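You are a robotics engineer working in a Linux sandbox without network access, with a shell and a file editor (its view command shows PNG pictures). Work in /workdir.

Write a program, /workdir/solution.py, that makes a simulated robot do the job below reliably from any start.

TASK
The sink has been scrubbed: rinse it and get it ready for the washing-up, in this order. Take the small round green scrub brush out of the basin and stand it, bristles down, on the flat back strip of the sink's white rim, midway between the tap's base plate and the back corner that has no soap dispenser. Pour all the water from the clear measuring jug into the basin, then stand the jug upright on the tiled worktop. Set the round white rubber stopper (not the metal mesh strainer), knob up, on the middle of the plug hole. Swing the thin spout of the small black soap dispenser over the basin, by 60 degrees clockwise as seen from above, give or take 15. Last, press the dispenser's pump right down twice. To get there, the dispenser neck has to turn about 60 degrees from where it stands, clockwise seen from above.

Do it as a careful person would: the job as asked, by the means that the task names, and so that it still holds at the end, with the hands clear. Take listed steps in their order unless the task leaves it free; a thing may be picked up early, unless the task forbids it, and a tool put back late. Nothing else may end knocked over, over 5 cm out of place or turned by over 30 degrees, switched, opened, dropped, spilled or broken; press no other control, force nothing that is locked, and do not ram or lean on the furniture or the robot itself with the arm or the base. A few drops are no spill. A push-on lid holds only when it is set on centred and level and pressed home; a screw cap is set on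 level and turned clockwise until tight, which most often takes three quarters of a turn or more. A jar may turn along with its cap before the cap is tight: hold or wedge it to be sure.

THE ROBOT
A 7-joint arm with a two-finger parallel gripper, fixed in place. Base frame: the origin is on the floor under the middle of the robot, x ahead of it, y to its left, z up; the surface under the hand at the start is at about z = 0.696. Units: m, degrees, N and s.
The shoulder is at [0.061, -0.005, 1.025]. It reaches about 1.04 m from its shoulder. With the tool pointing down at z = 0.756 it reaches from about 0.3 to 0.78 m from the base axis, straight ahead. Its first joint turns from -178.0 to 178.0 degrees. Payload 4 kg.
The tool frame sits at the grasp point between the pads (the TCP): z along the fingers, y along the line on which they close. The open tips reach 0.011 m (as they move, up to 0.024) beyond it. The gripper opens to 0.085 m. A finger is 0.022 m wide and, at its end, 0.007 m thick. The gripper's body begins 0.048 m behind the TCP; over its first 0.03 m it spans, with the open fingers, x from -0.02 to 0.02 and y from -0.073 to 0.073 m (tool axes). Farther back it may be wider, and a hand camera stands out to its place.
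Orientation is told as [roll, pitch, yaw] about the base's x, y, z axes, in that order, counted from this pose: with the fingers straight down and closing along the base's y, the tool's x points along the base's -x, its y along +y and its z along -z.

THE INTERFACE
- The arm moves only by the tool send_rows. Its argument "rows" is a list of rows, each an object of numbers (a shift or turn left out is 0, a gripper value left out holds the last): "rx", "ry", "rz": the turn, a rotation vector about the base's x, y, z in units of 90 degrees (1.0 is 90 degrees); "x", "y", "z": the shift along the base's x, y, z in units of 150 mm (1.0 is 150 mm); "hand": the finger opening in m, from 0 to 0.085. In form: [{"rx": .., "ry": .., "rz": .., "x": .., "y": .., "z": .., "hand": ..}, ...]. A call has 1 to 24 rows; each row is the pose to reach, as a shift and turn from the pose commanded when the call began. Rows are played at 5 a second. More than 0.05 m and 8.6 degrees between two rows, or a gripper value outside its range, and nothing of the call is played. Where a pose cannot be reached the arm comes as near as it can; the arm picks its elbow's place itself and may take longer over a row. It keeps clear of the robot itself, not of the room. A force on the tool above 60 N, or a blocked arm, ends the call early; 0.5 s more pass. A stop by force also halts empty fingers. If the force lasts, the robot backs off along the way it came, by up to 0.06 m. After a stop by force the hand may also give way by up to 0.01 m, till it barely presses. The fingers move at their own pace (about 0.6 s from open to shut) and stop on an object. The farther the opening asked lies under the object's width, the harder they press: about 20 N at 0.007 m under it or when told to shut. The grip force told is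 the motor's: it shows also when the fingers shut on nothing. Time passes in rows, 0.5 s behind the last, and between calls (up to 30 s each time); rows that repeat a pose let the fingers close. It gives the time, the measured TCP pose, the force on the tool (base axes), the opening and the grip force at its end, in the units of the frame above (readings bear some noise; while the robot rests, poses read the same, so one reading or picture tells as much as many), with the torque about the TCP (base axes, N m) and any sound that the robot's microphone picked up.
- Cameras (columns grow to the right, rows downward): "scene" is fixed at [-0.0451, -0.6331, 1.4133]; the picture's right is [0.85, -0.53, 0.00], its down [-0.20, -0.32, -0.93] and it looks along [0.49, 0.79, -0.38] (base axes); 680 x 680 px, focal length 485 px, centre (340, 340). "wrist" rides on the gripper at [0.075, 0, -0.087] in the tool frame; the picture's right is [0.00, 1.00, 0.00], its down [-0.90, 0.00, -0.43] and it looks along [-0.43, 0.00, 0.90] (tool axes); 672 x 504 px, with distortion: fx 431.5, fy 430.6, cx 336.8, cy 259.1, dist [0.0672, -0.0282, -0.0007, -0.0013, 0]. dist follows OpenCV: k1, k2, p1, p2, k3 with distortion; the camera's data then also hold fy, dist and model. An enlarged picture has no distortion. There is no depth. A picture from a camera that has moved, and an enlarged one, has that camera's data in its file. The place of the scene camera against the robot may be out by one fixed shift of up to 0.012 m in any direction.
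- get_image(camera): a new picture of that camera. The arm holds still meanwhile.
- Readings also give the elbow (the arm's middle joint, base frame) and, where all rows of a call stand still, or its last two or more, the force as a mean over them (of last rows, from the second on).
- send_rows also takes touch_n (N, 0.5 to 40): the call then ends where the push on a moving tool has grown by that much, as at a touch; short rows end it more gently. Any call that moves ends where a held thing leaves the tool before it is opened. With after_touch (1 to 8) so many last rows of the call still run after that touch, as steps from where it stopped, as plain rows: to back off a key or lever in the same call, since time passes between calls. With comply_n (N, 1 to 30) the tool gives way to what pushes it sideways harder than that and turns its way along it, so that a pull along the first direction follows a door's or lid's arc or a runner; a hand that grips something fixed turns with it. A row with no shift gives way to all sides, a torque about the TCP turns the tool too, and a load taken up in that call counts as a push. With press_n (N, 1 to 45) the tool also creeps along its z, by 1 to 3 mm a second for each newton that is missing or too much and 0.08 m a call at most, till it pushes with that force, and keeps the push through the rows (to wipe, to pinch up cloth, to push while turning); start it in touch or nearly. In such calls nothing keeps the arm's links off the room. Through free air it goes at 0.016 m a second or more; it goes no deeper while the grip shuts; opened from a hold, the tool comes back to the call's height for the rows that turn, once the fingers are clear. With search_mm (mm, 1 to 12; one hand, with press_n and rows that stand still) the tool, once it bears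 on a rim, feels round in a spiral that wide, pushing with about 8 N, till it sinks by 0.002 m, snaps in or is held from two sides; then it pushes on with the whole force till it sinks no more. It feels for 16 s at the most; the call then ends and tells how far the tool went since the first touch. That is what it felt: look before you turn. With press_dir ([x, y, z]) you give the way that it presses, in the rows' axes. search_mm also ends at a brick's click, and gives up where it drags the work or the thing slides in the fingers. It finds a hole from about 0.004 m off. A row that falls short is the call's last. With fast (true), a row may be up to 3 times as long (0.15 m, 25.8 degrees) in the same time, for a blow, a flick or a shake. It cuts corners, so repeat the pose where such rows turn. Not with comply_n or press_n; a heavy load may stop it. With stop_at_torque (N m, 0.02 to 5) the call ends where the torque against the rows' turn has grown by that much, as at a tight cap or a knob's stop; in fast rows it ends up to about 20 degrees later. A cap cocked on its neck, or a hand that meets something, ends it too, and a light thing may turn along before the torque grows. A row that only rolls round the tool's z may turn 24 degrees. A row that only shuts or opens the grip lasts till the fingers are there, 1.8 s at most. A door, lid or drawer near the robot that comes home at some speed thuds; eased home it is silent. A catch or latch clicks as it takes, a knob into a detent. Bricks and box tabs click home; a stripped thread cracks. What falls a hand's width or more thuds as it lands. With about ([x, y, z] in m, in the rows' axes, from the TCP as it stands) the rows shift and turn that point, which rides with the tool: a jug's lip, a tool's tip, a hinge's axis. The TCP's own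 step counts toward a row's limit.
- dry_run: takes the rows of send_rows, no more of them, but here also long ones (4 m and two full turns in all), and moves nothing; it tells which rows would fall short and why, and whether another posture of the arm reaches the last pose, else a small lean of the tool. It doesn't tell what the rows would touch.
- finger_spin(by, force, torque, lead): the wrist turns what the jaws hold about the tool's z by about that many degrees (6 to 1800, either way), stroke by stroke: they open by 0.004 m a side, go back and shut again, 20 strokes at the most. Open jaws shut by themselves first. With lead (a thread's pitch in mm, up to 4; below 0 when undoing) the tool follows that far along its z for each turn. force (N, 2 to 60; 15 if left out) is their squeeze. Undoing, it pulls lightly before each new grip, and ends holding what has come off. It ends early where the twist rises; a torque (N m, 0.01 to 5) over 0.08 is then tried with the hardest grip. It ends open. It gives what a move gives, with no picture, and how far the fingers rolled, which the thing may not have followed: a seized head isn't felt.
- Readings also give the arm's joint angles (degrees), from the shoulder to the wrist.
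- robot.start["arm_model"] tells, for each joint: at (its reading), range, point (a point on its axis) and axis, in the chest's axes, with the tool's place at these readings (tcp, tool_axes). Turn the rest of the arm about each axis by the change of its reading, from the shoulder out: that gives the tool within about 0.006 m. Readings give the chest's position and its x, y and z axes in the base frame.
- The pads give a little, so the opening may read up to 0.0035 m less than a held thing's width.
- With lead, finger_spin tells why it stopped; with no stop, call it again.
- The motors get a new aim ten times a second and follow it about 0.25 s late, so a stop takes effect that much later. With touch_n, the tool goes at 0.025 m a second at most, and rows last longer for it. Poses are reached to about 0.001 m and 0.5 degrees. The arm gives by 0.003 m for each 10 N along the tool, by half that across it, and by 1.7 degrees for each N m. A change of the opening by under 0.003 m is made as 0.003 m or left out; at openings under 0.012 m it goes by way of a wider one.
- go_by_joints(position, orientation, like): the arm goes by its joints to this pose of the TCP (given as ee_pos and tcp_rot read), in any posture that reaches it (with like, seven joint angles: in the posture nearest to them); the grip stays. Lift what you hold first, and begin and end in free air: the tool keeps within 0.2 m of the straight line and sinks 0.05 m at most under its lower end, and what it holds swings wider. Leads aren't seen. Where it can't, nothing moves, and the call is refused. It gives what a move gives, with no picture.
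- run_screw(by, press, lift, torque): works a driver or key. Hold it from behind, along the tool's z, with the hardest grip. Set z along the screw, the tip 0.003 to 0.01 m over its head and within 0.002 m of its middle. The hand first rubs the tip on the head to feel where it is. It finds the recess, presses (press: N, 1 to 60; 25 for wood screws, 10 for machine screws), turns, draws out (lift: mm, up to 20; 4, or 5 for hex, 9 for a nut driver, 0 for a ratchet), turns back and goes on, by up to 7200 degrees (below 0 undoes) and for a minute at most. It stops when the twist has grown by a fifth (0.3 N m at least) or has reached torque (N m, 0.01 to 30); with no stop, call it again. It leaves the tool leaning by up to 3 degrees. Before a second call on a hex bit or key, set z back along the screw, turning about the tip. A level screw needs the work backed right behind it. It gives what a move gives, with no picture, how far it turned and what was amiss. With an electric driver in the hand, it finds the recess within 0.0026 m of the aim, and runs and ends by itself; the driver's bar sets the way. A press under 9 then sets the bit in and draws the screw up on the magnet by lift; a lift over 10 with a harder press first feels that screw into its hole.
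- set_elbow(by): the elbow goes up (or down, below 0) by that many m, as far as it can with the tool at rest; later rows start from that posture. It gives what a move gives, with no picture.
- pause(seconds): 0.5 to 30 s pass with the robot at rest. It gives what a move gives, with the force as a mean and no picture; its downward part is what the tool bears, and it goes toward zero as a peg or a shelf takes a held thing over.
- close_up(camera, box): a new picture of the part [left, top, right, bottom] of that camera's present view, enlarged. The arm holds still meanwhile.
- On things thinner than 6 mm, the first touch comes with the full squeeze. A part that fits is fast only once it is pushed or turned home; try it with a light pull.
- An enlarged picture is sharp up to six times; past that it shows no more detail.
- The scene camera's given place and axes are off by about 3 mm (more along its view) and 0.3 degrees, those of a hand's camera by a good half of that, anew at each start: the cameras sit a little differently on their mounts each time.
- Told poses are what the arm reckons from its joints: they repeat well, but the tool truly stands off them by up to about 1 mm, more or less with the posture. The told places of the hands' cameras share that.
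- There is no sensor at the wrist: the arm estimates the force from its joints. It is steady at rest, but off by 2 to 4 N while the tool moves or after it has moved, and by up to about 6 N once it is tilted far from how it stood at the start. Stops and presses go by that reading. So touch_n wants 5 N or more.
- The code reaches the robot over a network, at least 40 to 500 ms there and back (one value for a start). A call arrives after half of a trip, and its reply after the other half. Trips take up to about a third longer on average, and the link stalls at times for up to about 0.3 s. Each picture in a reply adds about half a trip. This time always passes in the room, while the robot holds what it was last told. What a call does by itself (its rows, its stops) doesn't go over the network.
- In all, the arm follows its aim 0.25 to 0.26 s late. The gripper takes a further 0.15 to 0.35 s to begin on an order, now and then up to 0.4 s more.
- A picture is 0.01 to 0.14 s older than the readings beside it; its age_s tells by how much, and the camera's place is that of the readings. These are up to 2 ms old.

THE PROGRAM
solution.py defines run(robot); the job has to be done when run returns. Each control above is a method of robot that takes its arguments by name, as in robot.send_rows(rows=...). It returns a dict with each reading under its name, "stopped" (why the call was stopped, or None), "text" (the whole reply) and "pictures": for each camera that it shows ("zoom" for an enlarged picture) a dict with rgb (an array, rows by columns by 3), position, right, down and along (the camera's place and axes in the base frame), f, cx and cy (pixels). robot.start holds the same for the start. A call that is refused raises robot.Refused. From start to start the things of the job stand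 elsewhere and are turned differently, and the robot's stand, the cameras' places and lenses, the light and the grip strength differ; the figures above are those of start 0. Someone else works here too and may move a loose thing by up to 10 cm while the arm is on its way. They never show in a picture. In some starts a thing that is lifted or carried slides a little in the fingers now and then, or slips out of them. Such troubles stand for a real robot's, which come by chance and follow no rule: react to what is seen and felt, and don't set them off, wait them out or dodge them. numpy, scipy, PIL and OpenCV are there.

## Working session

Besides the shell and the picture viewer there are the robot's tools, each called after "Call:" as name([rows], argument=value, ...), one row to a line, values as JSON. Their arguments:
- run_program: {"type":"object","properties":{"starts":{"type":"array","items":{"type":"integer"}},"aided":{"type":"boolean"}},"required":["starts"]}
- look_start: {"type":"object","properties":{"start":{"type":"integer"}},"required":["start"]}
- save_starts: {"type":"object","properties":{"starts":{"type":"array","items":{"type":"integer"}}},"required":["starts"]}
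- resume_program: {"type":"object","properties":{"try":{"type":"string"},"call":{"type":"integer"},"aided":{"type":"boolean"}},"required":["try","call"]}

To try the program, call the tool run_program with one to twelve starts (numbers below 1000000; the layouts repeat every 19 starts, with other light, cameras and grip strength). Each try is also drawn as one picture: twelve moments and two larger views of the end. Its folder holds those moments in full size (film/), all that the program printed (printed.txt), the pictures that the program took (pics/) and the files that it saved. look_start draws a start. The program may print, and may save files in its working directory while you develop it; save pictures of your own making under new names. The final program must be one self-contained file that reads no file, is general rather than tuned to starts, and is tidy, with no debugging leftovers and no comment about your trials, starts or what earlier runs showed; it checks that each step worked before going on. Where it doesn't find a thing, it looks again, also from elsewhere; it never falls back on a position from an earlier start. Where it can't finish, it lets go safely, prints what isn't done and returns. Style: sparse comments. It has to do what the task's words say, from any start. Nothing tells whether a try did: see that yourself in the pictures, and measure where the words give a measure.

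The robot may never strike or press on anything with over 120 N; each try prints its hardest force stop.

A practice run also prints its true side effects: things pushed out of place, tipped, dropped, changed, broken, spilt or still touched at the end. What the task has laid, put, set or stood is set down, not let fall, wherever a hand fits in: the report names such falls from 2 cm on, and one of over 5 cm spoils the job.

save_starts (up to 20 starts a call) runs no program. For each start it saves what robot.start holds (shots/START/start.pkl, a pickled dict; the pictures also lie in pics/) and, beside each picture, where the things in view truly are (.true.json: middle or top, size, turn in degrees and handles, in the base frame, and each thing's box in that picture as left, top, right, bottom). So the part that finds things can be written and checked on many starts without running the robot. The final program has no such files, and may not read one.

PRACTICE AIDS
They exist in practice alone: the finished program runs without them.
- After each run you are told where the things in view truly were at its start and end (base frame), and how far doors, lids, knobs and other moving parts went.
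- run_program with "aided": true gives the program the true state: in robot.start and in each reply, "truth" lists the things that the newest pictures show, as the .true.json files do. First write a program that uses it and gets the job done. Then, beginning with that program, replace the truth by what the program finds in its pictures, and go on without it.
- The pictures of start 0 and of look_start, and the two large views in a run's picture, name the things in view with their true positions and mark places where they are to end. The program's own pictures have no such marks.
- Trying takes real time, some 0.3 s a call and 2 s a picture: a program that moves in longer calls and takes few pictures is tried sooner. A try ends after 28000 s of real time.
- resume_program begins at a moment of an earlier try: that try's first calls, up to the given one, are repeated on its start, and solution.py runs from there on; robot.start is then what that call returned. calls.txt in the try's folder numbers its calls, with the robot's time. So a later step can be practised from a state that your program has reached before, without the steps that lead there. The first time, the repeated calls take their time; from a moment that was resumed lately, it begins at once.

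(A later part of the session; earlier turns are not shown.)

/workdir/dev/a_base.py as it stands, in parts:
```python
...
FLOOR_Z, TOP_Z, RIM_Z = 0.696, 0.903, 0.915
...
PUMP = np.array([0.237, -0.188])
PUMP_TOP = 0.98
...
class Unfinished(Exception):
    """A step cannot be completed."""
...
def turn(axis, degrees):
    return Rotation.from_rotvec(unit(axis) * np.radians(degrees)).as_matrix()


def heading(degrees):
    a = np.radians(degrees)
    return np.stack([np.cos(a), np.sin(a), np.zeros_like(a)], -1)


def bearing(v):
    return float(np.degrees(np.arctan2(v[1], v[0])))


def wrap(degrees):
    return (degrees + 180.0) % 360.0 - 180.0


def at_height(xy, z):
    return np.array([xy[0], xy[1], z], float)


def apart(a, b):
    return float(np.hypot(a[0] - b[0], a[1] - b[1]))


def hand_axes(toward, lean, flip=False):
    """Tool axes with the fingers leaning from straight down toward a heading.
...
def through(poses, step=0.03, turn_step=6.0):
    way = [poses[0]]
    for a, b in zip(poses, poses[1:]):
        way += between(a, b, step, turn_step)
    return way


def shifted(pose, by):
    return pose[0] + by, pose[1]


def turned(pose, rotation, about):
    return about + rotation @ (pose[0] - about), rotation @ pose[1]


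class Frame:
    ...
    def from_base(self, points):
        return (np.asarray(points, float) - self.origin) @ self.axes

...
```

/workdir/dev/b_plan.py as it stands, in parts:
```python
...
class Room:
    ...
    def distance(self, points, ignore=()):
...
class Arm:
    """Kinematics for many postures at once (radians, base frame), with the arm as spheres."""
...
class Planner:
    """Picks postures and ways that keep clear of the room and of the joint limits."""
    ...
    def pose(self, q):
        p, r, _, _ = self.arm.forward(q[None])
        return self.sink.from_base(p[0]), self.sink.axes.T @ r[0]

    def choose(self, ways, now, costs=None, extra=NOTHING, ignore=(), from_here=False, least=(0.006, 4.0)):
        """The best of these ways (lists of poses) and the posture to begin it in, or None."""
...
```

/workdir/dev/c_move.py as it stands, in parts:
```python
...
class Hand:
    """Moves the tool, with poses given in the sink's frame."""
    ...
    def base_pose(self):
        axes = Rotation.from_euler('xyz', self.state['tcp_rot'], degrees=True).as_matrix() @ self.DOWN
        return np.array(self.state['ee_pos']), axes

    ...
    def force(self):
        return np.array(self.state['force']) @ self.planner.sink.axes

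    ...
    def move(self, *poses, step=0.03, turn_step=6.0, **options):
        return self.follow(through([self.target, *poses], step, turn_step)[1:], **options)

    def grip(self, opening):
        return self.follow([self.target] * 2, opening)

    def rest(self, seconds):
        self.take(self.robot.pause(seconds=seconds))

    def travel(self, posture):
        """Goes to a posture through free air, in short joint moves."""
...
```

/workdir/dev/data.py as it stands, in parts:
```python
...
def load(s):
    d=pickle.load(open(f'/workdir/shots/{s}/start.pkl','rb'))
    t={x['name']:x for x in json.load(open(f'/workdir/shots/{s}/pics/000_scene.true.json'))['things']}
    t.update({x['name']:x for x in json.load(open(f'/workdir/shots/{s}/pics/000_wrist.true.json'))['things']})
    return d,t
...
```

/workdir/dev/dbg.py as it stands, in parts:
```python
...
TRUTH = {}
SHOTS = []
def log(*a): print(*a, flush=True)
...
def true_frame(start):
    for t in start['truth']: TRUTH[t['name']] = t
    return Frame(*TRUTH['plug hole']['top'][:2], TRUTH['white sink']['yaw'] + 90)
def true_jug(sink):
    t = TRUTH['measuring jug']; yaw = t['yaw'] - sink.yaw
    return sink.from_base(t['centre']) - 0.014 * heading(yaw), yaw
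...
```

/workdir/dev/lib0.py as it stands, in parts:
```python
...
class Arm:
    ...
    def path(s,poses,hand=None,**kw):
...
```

```bash
cd /workdir
cat > dev/e_task.py <<'EOF'
# ---------------------------------------------------------------- the job

BRUSH_GRIP = 0.027
KNOB_GRIP = 0.03
JUG_MIDDLE = np.array([-0.275, 0.595, 1.0])
FINGER_END = 0.024


def jug_spheres(jug, hold):
    """Spheres round a standing jug, in the axes of the tool pose that holds it."""
    centre, yaw = jug
    body = np.array([at_height(centre, TOP_Z + 0.045), at_height(centre, TOP_Z + 0.105),
                     at_height(centre - 0.05 * heading(yaw), TOP_Z + 0.13)])
    return np.column_stack([(body - hold[0]) @ hold[1], (0.058, 0.066, 0.026)])


def handle_holds(jug):
    """Ways to take the jug's handle: (cost, opening, width, hover, standoff, hold)."""
    centre, yaw = jug
    out, holds = heading(yaw), []
    for flip in (False, True):
        for cost, lean, radius, z in ((0.0, 40, 0.092, 1.014), (0.0, 25, 0.092, 1.016), (0.2, 55, 0.092, 1.008),
                                      (0.2, 10, 0.091, 1.018), (0.4, -5, 0.089, 1.022), (0.6, 70, 0.092, 1.0),
                                      (1.0, -18, 0.089, 1.026), (1.8, -30, 0.092, 1.03)):
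            hold = (at_height(centre + radius * out, z), hand_axes(yaw + 180, lean, flip))
            back = shifted(hold, -0.05 * hand_axes(yaw + 180, max(lean, 0))[:, 2])
            holds.append((cost, 0.085, 0.0215, (at_height(back[0], 1.1), hold[1]), back, hold))
        for side in (90, -90):
            for cost, lean in ((2.0, 60), (2.2, 75)):
                hold = (at_height(centre + 0.094 * out, 0.99), hand_axes(yaw + side, lean, flip))
                back = shifted(hold, -0.06 * hold[1][:, 2])
                holds.append((cost, 0.03, 0.012, (at_height(back[0], 1.1), hold[1]), back, hold))
    return holds


def pouring(jug, hold, lip, swing, low):
    """Tool poses that carry the lifted jug to the basin, and those that then tip it about its lip."""
    centre, yaw = jug
    lifted = shifted(hold, 0.06 * Z)
    spout = heading(yaw + 180 + swing)
    mouth = at_height(lip, TOP_Z + 0.205)
    middle = at_height(centre, TOP_Z + 0.205)
    count = int(np.ceil(max(abs(swing) / 8, apart(mouth - 0.0725 * spout, middle) / 0.04)))
    carry = [shifted(turned(lifted, turn(Z, swing * s), middle), s * (mouth - 0.0725 * spout - middle))
             for s in np.linspace(0, 1, count + 1)]
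    tip = [shifted(turned(carry[-1], turn(np.cross(Z, spout), angle), mouth),
                   (low - mouth[2]) * min(angle / 72, 1) ** 1.5 * Z) for angle in range(8, 113, 8)]
    return carry, tip


class Job:
    def __init__(self, robot):
        self.planner = Planner(robot.start)
        self.hand = Hand(robot, self.planner)
        self.eyes = Eyes(robot, self.planner)
        self.things = self.planner.room.things
        position, axes = self.hand.base_pose()
        self.camera = (robot.start['pictures']['wrist']['position'] - position) @ axes

    # -- shared moves

    def go(self, ways, costs=None, **options):
        """Travels to the beginning of the best way and returns that way's index, or None."""
        choice = self.planner.choose(ways, self.hand.posture, costs, **options)
        log('choice', choice and (choice.index, np.degrees(choice.posture).round(), round(choice.cost, 2), round(choice.clearance, 3), round(choice.slack)))  # DEV
        return choice.index if choice and self.hand.travel(choice.posture) else None

    def look(self, target, distance, slant=15, toward=None):
        """A wrist picture of a place, seen as nearly as may be from that distance, slant and heading."""
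        if toward is None:
            toward = bearing(target - self.planner.sink.from_base(self.planner.arm.shoulder))
        ways, costs = [], []
        for far in (0.0, -0.05, 0.05):
            for more in (0, 12, 24):
                for aside in (0, -25, 25):
                    axes = hand_axes(toward + aside, slant + more)
                    eye = target - (distance + far) * axes[:, 2]
                    sight = np.linspace(eye, target - 0.12 * axes[:, 2], 12)
                    hidden = max(0.0, 1 - self.planner.room.distance(sight, self.things).min() / 0.05)
                    for roll in (0, -45, 45, -135, 135, 180):
                        rolled = axes @ turn(Z, roll) @ turn(Y, 15)
                        ways.append([(eye - rolled @ self.camera, rolled)])
                        costs.append(abs(far) * 10 + more / 20 + abs(aside) / 60 + 4 * hidden)
        if self.go(ways, costs, extra=Arm.TIPS, least=(0.025, 8.0)) is None:
            return None
        return self.eyes.shoot()

    def lower(self, pose, below=0.012):
        """Sets what is held down by touch near a pose; returns how far above that pose it bore."""
        self.carry([shifted(pose, 0.015 * Z)], step=0.012, touch_n=9)
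        if self.hand.target[0][2] < pose[0][2] + 0.017:
            self.carry([shifted(pose, -below * Z)], step=0.002, touch_n=6)
        return self.hand.pose[0][2] - pose[0][2]

    def carry(self, poses, **options):
        width = self.hand.gap
        stopped = self.hand.move(*poses, **options)
        if self.hand.gap < 0.6 * width or 'left' in (stopped or ''):
            raise Slipped
        return stopped

    # -- steps

    def survey(self):
        self.eyes.find_sink()
        self.things.update(jug=(JUG_MIDDLE, 0.2, 1.05), pump=(PUMP - (0.02, 0.025), 0.055, PUMP_TOP))
        views = [self.look(np.array([0.08, -0.1, 0.85]), 0.5, 20, -10), self.look(np.array([0.1, 0.2, 0.88]), 0.47, 20, 20)]
        self.eyes.refine_sink(views)

    def brush(self):
        hand = self.hand
        goal = self.eyes.ledge() + BRUSH_GRIP * Z
        place = self.eyes.brush(self.look(np.array([0.1, -0.11, 0.72]), 0.36, 20, -5))
        for _ in range(5):
            holds, costs = [], []
            for lean in (15, 25, 35, 45):
                for first in (-40, -20, 0, 20):
                    for last in (0, 20, 40):
                        for flip in (False, True):
                            holds.append((hand_axes(first, lean, flip), hand_axes((first + last) / 2, lean, flip), hand_axes(last, lean, flip)))
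                            costs.append(abs(lean - 25) / 40 + 0.3 * flip)

            def way(place, axes):
                hold = place + BRUSH_GRIP * Z
                return [(hold - 0.085 * axes[0][:, 2], axes[0]), (hold, axes[0]), (hold + 0.04 * Z, axes[0]),
                        (np.array([0.04, 0.08, 0.77]), axes[1]), (np.array([0.08, 0.2, 0.8]), axes[2]),
                        (np.array([0.1, 0.21, goal[2] + 0.035]), axes[2]), (goal + 0.03 * Z, axes[2]), (goal, axes[2]),
                        (goal - 0.085 * axes[2][:, 2], axes[2])]

            index = self.go([through(way(place, axes), 0.04, 8) for axes in holds], costs)
            if index is None:
                raise Unfinished('no way to the brush')
            before, place = place, self.eyes.brush(self.eyes.shoot())
            if apart(before, place) < 0.015:
                break
        poses = way(place, holds[index])
        hand.move(poses[0], poses[1], touch_n=8)
        self.eyes.shoot()
        hand.grip(0.04)
        self.carry(poses[2:7])
        self.eyes.shoot()
        log('bore', self.lower(poses[7]))
        hand.grip(0.085)
        hand.move(poses[8])
        log('brush at', self.eyes.brush(self.eyes.shoot()), goal)
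        self.things['brush'] = (goal, 0.033, RIM_Z + 0.055)

    def plan_pour(self, jug):
        """The best hold on the handle together with a way to pour."""
        planner, now = self.planner, self.hand.posture
        shoulder = planner.sink.from_base(planner.arm.shoulder)
        options = []
        for grasp in handle_holds(jug):
            cost, _, _, hover, back, hold = grasp
            approach = through([hover, back, hold, shifted(hold, 0.06 * Z)], 0.05)
            choice = planner.choose([approach], now, ignore=('jug',))
            if choice is None:
                continue
            cost += 3 * (1 - choice.clearance / 0.045) ** 2 + 3 * (1 - choice.slack / 20) ** 2
            spheres = jug_spheres(jug, hold)
            for toward in range(0, 360, 30):
                for middle in ((-0.04, 0.16), (-0.06, 0.1), (0.02, 0.17), (-0.07, -0.06)):
                    lip = np.array(middle) - 0.02 * heading(toward)[:2]
                    for swing in wrap(toward - jug[1] - 180) + np.array([-360, 0, 360]):
                        if abs(swing) < 230:
                            for low, extra in ((0.93, 0.0), (0.99, 0.5)):
                                options.append((cost + extra + abs(swing) / 250 + 0.5 * (middle[1] < 0),
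                                                grasp, approach, spheres, (lip, swing, low)))
        options.sort(key=lambda option: option[0])
        best = None
        for first in range(0, len(options), 150):
            if best and best[0].cost < options[first][0] + 1.2:
                break
            groups = {}
            for option in options[first:first + 150]:
                groups.setdefault(id(option[1]), []).append(option)
            for group in groups.values():
                _, grasp, approach, spheres, _ = group[0]
                ways, kept = [], []
                for option in group:
                    carry, tip = pouring(jug, grasp[5], *option[4])
                    if self.hand_fits(carry[1:] + tip, spheres, shoulder):
                        ways.append(approach + carry[1:] + tip)
                        kept.append(option)
                choice = ways and planner.choose(ways, now, [option[0] for option in kept], ignore=('jug',))
                if choice and (best is None or choice.cost < best[0].cost):
                    best = choice, grasp, kept[choice.index][4]
        return best

    def hand_fits(self, poses, spheres, shoulder):
        position, axes = np.array([p for p, _ in poses]), np.array([r for _, r in poses])
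        reach = np.linalg.norm(position - self.planner.arm.hand_length * axes[:, :, 2] - shoulder, axis=1)
        if reach.min() < 0.26 or reach.max() > 0.735:
            return False
        spheres = np.vstack([spheres, Arm.HAND])
        centres = position[:, None] + spheres[:, :3] @ axes.transpose(0, 2, 1)
        return (self.planner.room.distance(centres, ('jug',)) - spheres[:, 3]).min() > 0.02

    def jug(self):
        hand = self.hand
        views = [self.look(JUG_MIDDLE, 0.42, 12)]
        jug = self.eyes.jug(views)
        base = bearing(jug[0] - self.planner.sink.from_base(self.planner.arm.shoulder))
        views.append(self.look(at_height(jug[0], 1.02), 0.33, 25, base - 50))
        views.append(self.look(at_height(jug[0], 1.02), 0.33, 25, base + 40))
        jug = self.eyes.jug(views)
        for _ in range(4):
            self.things['jug'] = (jug[0], 0.105, 1.05)
            t0 = time.time()  # DEV
            plan = self.plan_pour(jug)
            if plan is None:
                raise Unfinished('no way to pour')
            choice, (_, opening, width, hover, back, hold), pour = plan
            log('pour plan', time.time() - t0, choice, opening, hold, pour)  # DEV
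            hand.travel(choice.posture)
            before, jug = jug, self.eyes.jug([self.eyes.shoot()])
            if apart(before[0], jug[0]) < 0.015:
                break
        hand.move(back, opening=opening, touch_n=7)
        self.eyes.shoot()
        hand.move(hold, touch_n=7)
        self.eyes.shoot()
        hand.grip(0.0)
        carry, tip = pouring(jug, hold, *pour)
        self.carry(carry[:1], step=0.012)
        self.eyes.shoot()
        self.carry(carry[1:], step=0.025, turn_step=5)
        hand.rest(1)
        self.carry(tip[:5], turn_step=4.1)
        self.carry(tip[5:10], turn_step=1.4)
        self.eyes.shoot('scene')
        self.carry(tip[10:], turn_step=2.1)
        hand.rest(3)
        self.eyes.shoot()
        self.eyes.shoot('scene')
        self.carry(tip[-2::-1] + carry[-1:], turn_step=4.1)
        hand.rest(1)
        self.carry(carry[-2::-1], step=0.025, turn_step=5)
        self.eyes.shoot()
        log('bore', self.lower(hold))
        hand.grip(opening)
        hand.move(back, hover)
        hand.grip(0.085)
        self.eyes.shoot()
        self.look(at_height(jug[0], 1.0), 0.36, 15)

    def stopper(self):
        hand = self.hand
        place = self.eyes.stopper(self.look(np.array([0.05, 0.43, TOP_Z]), 0.36, 12))
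        goal = np.array([0, 0, FLOOR_Z + KNOB_GRIP])
        for _ in range(5):
            holds, costs = [], []
            for lean in (5, 12, 20, 28, 36):
                for first in (0, 20, 40, 60):
                    for last in (-20, 0, 20):
                        for flip in (False, True):
                            holds.append((hand_axes(first, lean, flip), hand_axes((first + last) / 2, lean, flip), hand_axes(last, lean, flip)))
                            costs.append(lean / 30 + 0.3 * flip)

            def way(place, axes):
                hold = place + KNOB_GRIP * Z
                return [(hold - 0.085 * axes[0][:, 2], axes[0]), (hold, axes[0]), (at_height(hold, 0.985), axes[0]),
                        (np.array([-0.03, 0.17, 0.985]), axes[1]), (np.array([-0.04, 0.16, 0.79]), axes[1]),
                        (goal + 0.035 * Z, axes[2]), (goal, axes[2]), (goal - 0.07 * axes[2][:, 2], axes[2])]

            index = self.go([through(way(place, axes), 0.04, 8) for axes in holds], costs)
            if index is None:
                raise Unfinished('no way to the stopper')
            before, place = place, self.eyes.stopper(self.eyes.shoot())
            if apart(before, place) < 0.015:
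                break
        poses = way(place, holds[index])
        hand.move(poses[0], poses[1], opening=0.06, touch_n=8)
        self.eyes.shoot()
        hand.grip(0.01)
        self.carry(poses[2:3])
        self.eyes.shoot()
        self.carry(poses[3:6])
        self.eyes.shoot()
        log('bore', self.lower(poses[6]))
        hand.grip(0.06)
        hand.move(poses[7])
        hand.grip(0.085)
        log('stopper at', self.eyes.stopper(self.eyes.shoot()))

    def spout(self):
        hand = self.hand
        target = at_height(PUMP - (0.015, 0.015), 0.96)
        views = [self.look(target, 0.26, 10, -15), self.look(target, 0.26, 35, 10)]
        pump, angle = self.eyes.pump(views)
        end = angle - 58
        ways, costs = [], []
        for lean in (15, 25, 35, 45):
            for toward in (-30, -15, 0, 15):
                for flip in (False, True):
                    axes = hand_axes(toward, lean, flip)
                    side = 0.0035 + 0.0075 * abs(np.cos(np.radians(toward - end))) + 0.011 * abs(np.sin(np.radians(toward - end))) / np.cos(np.radians(lean))
                    def spot(a, side):
                        return (at_height(pump, 0.968) + 0.05 * heading(a) + side * heading(a + 90) - 0.008 * axes[:, 2], axes)
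                    arc = [spot(angle, 0.03)] + [spot(a, side) for a in np.linspace(angle, end, 13)]
                    ways.append([shifted(arc[0], 0.06 * Z)] + arc + [spot(end, side + 0.012), shifted(spot(end, side + 0.012), 0.06 * Z)])
                    costs.append(lean / 40 + abs(toward) / 60)
        index = self.go([through(way) for way in ways], costs, ignore=('pump',))
        way = ways[index]
        hand.grip(0.0)
        self.eyes.shoot()
        hand.move(way[1], touch_n=8)
        hand.move(*way[2:-2], step=0.003, touch_n=12)
        self.eyes.shoot()
        hand.move(*way[-2:])
        hand.grip(0.085)
        views = [self.look(target, 0.26, 10, -15)]
        log('spout', self.eyes.pump(views), TRUTH['dispenser neck'])
        self.pump_place = pump

    def press(self):
        hand = self.hand
        ways, costs = [], []
        for lean in (0, 10, 20, 30, 40):
            for toward in (-40, -25, -10, 5):
                for flip in (False, True):
                    axes = hand_axes(toward, lean, flip)
                    edge = FINGER_END * axes[:, 2] - min(lean / 15, 1) * 0.009 * hand_axes(toward, lean)[:, 0]
                    touch = (at_height(self.pump_place, PUMP_TOP) - edge, axes)
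                    ways.append([shifted(touch, 0.05 * Z), touch, shifted(touch, -0.022 * Z)])
                    costs.append(lean / 30)
        way = ways[self.go([through(way) for way in ways], costs, ignore=('pump',))]
        hand.grip(0.0)
        for _ in range(2):
            hand.move(shifted(way[1], 0.008 * Z))
            for k in range(-2, 12):
                if hand.move(shifted(way[1], -0.002 * k * Z), step=0.002) or hand.force[2] > 28:
                    break
            self.eyes.shoot()
            log('pump', TRUTH['soap pump'])
            hand.move(shifted(way[1], 0.015 * Z), step=0.005)
            hand.rest(1)
        hand.move(way[0])
        hand.grip(0.085)
        self.look(np.array([0.0, 0.0, 0.8]), 0.55, 25)


def run(robot):
    job = Job(robot)
    try:
        for step in (job.survey, job.brush, job.jug, job.stopper, job.spout, job.press):
            log('#####', step.__name__)  # DEV
            job.eyes.tag = step.__name__  # DEV
            step()
    finally:  # DEV
        pickle.dump(SHOTS, open('shots.pkl', 'wb'))  # DEV
EOF
cat > dev/d_aided.py <<'EOF'
class Eyes:
    def __init__(self, robot, planner):
        self.robot, self.planner, self.tag = robot, planner, ''
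        self.true = true_frame(robot.start)
    def shoot(self, camera='wrist'):
        r = self.robot.get_image(camera=camera)
        for t in r.get('truth', []) or []: TRUTH[t['name']] = t
        p = dict(r['pictures'][camera]); log('shot', len(SHOTS), camera)
        q = dict(p); q['rgb'] = cv2.imencode('.png', p['rgb'])[1]
        SHOTS.append(dict(pic=q, tag=self.tag, cam=camera, truth=dict(TRUTH), seen=[t['name'] for t in r.get('truth', [])], gap=r.get('finger_gap'), ee=r.get('ee_pos'), rot=r.get('tcp_rot'), sink=(*self.true.origin[:2], self.true.yaw)))
        return p
    def find_sink(self): self.planner.sink = self.true
    def refine_sink(self, views): pass
    def ledge(self): return np.array([0.249, 0.244, RIM_Z])
    def _foot(self, n):
        t = TRUTH[n]; return at_height(self.true.from_base(t['centre']), t['foot_top_z'][0])
    def brush(self, view): return self._foot('palm scrub brush')
    def stopper(self, view): return self._foot('rubber sink stopper')
    def jug(self, views): return true_jug(self.true)
    def pump(self, views): return self.true.from_base(TRUTH['soap pump']['handles'][0]), 180 + TRUTH.get('dispenser neck', {'now': 60})['now']


EOF
cat > build.sh <<'EOF'
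#!/bin/bash
cd /workdir
case $1 in
aided) cat dev/a_base.py dev/dbg.py dev/b_plan.py dev/c_move.py dev/d_aided.py dev/e_task.py > solution.py;;
esac
python3 -m py_compile solution.py
EOF
chmod +x build.sh; ./build.sh aided
cat > dev/t2.py <<'EOF'
exec(open('solution.py').read())
import sys; sys.path.insert(0,'dev'); import data
class R: pass
job=None
for s in range(19):
    d,t=data.load(s); d['truth']=list(t.values()); r=R(); r.start=d
    job=Job(r); job.eyes.find_sink(); jug=true_jug(job.planner.sink)
    job.things['brush']=((.249,.244),.033,.97)
    t0=time.time(); plan=job.plan_pour(jug)
    if plan is None: print(s,'none',time.time()-t0); continue
    ch,g,pour=plan
    print(s,'%.1fs'%(time.time()-t0),'cost %.2f cl %.3f sl %.0f'%(ch.cost,ch.clearance,ch.slack),'open',g[1],'lean',round(np.degrees(np.arccos(-g[5][1][2,2]))),g[0],pour[0],round(pour[1]),pour[2],'toward',round(wrap(jug[1]+180+pour[1])))
EOF
python3 dev/t2.py
```

```text
0 none 1.1182498931884766
1 2.8s cost 3.98 cl 0.022 sl 8 open 0.085 lean 25 0.0 [-0.08   -0.0427] -131 0.99 toward -60
2 1.0s cost 4.03 cl 0.029 sl 19 open 0.03 lean 60 2.0 [-0.0427  0.11  ] -64 0.93 toward -150
3 0.3s cost 2.41 cl 0.044 sl 11 open 0.085 lean 5 0.4 [-0.03    0.1773] 19 0.99 toward -120
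4 1.0s cost 4.13 cl 0.020 sl 12 open 0.085 lean 18 1.0 [-0.07 -0.08] -101 0.99 toward 90
5 1.8s cost 3.68 cl 0.043 sl 7 open 0.085 lean 5 0.4 [-0.03    0.1773] 32 0.99 toward -120
6 0.4s cost 4.06 cl 0.027 sl 14 open 0.03 lean 60 2.0 [-0.0427  0.11  ] -130 0.93 toward -150
7 1.4s cost 2.57 cl 0.044 sl 13 open 0.085 lean 5 0.4 [-0.03    0.1773] -114 0.99 toward -120
8 none 0.811103343963623
9 1.2s cost 4.03 cl 0.027 sl 8 open 0.085 lean 25 0.0 [-0.08   -0.0427] -134 0.99 toward -60
10 2.0s cost 3.49 cl 0.044 sl 8 open 0.085 lean 5 0.4 [-0.03    0.1773] -149 0.99 toward -120
11 0.3s cost 1.59 cl 0.040 sl 19 open 0.085 lean 5 0.4 [-0.03    0.1773] 23 0.99 toward -120
12 1.0s cost 5.11 cl 0.023 sl 8 open 0.03 lean 60 2.0 [-0.04  0.14] -88 0.93 toward 90
13 1.8s cost 5.06 cl 0.045 sl 13 open 0.03 lean 60 2.0 [-0.0873 -0.05  ] -98 0.99 toward -30
14 1.9s cost 4.73 cl 0.025 sl 6 open 0.085 lean 10 0.2 [-0.08   -0.0427] -124 0.99 toward -60
15 0.7s cost 3.01 cl 0.040 sl 10 open 0.085 lean 5 0.4 [-0.03    0.1773] 70 0.99 toward -120
16 1.6s cost 4.23 cl 0.027 sl 7 open 0.085 lean 25 0.0 [-0.08   -0.0427] -157 0.99 toward -60
17 1.5s cost 1.77 cl 0.037 sl 20 open 0.085 lean 5 0.4 [-0.03    0.1773] 149 0.99 toward -120
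18 1.7s cost 4.32 cl 0.016 sl 8 open 0.085 lean 25 0.0 [-0.08   -0.0427] -75 0.99 toward -60
```

Call:
run_program(starts=[11], aided=true)

```text
start 11: the program ran to its end; ended at 261 s after 143 calls; force stops 0; side effects: jug tipped; picture: runs/005_start11/film.png
truly, at the start (base frame, m): palm scrub brush middle [0.31, -0.604, 0.723], turned -1.0 degrees; sink ledge top [0.677, -0.429, 0.915], turned -135.0 degrees; measuring jug middle [0.526, 0.146, 0.975], turned -8.0 degrees; white sink middle [0.392, -0.464, 0.673], turned -135.0 degrees; tiled worktop top [1.124, 0.389, 0.903], turned -135.0 degrees; rubber sink stopper middle [0.672, -0.163, 0.917], turned -135.0 degrees; plug hole top [0.328, -0.426, 0.696], turned -135.0 degrees; soap pump middle [0.359, -0.725, 0.961], slid to -0.0 (shut 0.0, open 0.013); tap spout middle [0.432, -0.502, 1.256], turned to 0.0 degrees (shut 0.0, open 55.0)
truly, at the end (base frame, m): palm scrub brush middle [0.677, -0.43, 0.942], turned 59.0 degrees; measuring jug middle [0.54, 0.105, 0.951], turned -92.0 degrees; white sink middle [0.392, -0.464, 0.673], turned -135.0 degrees; tiled worktop top [1.124, 0.389, 0.903], turned -135.0 degrees; rubber sink stopper middle [0.328, -0.427, 0.71], turned 145.0 degrees; plug hole top [0.328, -0.426, 0.696], turned -135.0 degrees; soap pump middle [0.36, -0.722, 0.961], slid to -0.0 (shut 0.0, open 0.013); tap lever middle [0.461, -0.635, 1.05], turned to 0.0 degrees (shut 0.0, open 28.0); temperature knob middle [0.464, -0.624, 1.018], turned to -0.0 degrees (shut 0.0, open 80.0); tap spout middle [0.432, -0.502, 1.256], turned to 0.0 degrees (shut 0.0, open 55.0)
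truly, parts that move: soap pump slides from 0 (shut) to 13 (open) mm: -0 at the start, -0 to 11 on the way, -0 at the end; tap spout turns from 0 (shut) to 55 (open) degrees: 0 at the start, 0 to 0 on the way, 0 at the end; tap lever turns from 0 (shut) to 28 (open) degrees: 0 at the start, 0 to 0 on the way, 0 at the end; temperature knob turns from 0 (shut) to 80 (open) degrees: -0 at the start, -0 to -0 on the way, -0 at the end; cream cleanser flip lid turns from 0 (shut) to 150 (open) degrees: -0 at the start, -0 to -0 on the way, -0 at the end; top drawer slides from 0 (shut) to 640 (open) mm: 0 at the start, 0 to 0 on the way, 0 at the end; dispenser neck turns from 0 (shut) to 60 (open) degrees: 60 at the start, 21.6 to 60 on the way, 21.6 at the end
] z [ 0.49 -0.09 -0.87] q [-65  49  15  46 -24  58  25] F [2.3 1.1 4.1] T [0.34, 0.41, -0.34] gap 0.0 27.2  
 t 243.6 [ 0.2326 -0.1869  1.0027] z [ 0.49 -0.09 -0.87] q [-65  49  15  46 -24  57  25] F [1.8 1.3 4.5] T [0.37, 0.44, -0.36] gap 0.0 27.7  
 t 244.7 [ 0.2326 -0.1868  1.0017] z [ 0.5  -0.09 -0.86] q [-65  49  15  47 -24  57  25] F [1.6 1.  5.3] T [0.45, 0.45, -0.27] gap 0.0 26.8  
 t 245.7 [ 0.2324 -0.1869  1.0006] z [ 0.5  -0.09 -0.86] q [-65  49  15  47 -24  57  25] F [1.  1.  6.5] T [0.31, 0.33, -0.23] gap 0.0 26.6  
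 t 246.8 [ 0.2328 -0.1868  0.9996] z [ 0.5  -0.09 -0.86] q [-65  49  15  47 -24  56  25] F [0.7 0.7 7.5] T [0.35, 0.28, -0.17] gap 0.0 27.3  
 t 247.9 [ 0.2325 -0.1867  0.9987] z [ 0.5  -0.09 -0.86] q [-65  49  15  48 -24  56  25] F [0.5 0.9 8.2] T [0.34, 0.26, -0.21] gap 0.0 27.5  
 t 248.9 [ 0.2324 -0.1868  0.9974] z [ 0.5  -0.09 -0.86] q [-65  49  15  48 -24  56  25] F [0.1 0.9 9.6] T [0.42, 0.27, -0.11] gap 0.0 27.0  
 t 250.0 [ 0.2326 -0.1868  0.9961] z [ 0.5  -0.09 -0.86] q [-65  49  14  48 -24  56  26] F [-0.5  1.5 10.5] T [0.41, 0.25, -0.17] gap 0.0 26.5  
 t 251.1 [ 0.2324 -0.1867  0.9953] z [ 0.5  -0.09 -0.86] q [-65  49  14  48 -24  55  26] F [-1.   1.4 11.1] T [0.4, 0.22, -0.13] gap 0.0 27.1  
 t 252.1 [ 0.2323 -0.1867  0.9944] z [ 0.5  -0.09 -0.86] q [-65  49  14  48 -24  55  26] F [-1.3  1.7 11.7] T [0.35, 0.27, -0.18] gap 0.0 26.7  
 t 253.2 [ 0.2326 -0.1867  0.9933] z [ 0.5  -0.09 -0.86] q [-65  49  14  49 -24  55  26] F [-1.6  1.7 12.7] T [0.42, 0.24, -0.11] gap 0.0 26.7  
shot 30 wrist
pump {'name': 'soap pump', 'centre': [0.36, -0.722, 0.95], 'handles': [[0.363, -0.726, 0.968]], 'moves': 'slides', 'axis': [0.0, 0.0, -1.0], 'now': 0.011, 'shut_open': [0.0, 0.013]}
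 t 255.8 [ 0.2321 -0.1871  1.0192] z [ 0.49 -0.09 -0.87] q [-65  49  15  44 -23  60  24] F [ 1.3  1.2 -1.4] T [0.1, 0.23, -0.31] gap 0.0 29.8  
 t 257.5 [ 0.2328 -0.186   1.0191] z [ 0.49 -0.09 -0.87] q [-65  49  15  44 -23  60  24] F [ 1.2  0.9 -1.1] T [0.2, 0.19, -0.29] gap 0.0 30.3  ['mean force: [1.44, -0.25, -1.17]']
 t 259.3 [ 0.2325 -0.1864  1.0556] z [ 0.49 -0.09 -0.87] q [-66  49  15  37 -22  67  22] F [ 1.2  1.2 -0.3] T [0.08, 0.23, -0.29] gap 0.0 29.6  
 t 261.2 [ 0.2326 -0.1863  1.0557] z [ 0.49 -0.09 -0.87] q [-66  49  15  37 -22  67  22] F [ 1.3  1.1 -0.3] T [0.1, 0.23, -0.29] gap 0.0852 0.0  ['mean force: [1.75, -0.07, -0.25]']
choice (np.int64(1), array([ -8., -41.,  28., 110.,  22.,  70.,  25.]), np.float64(0.59), np.float64(0.045), 20)
```

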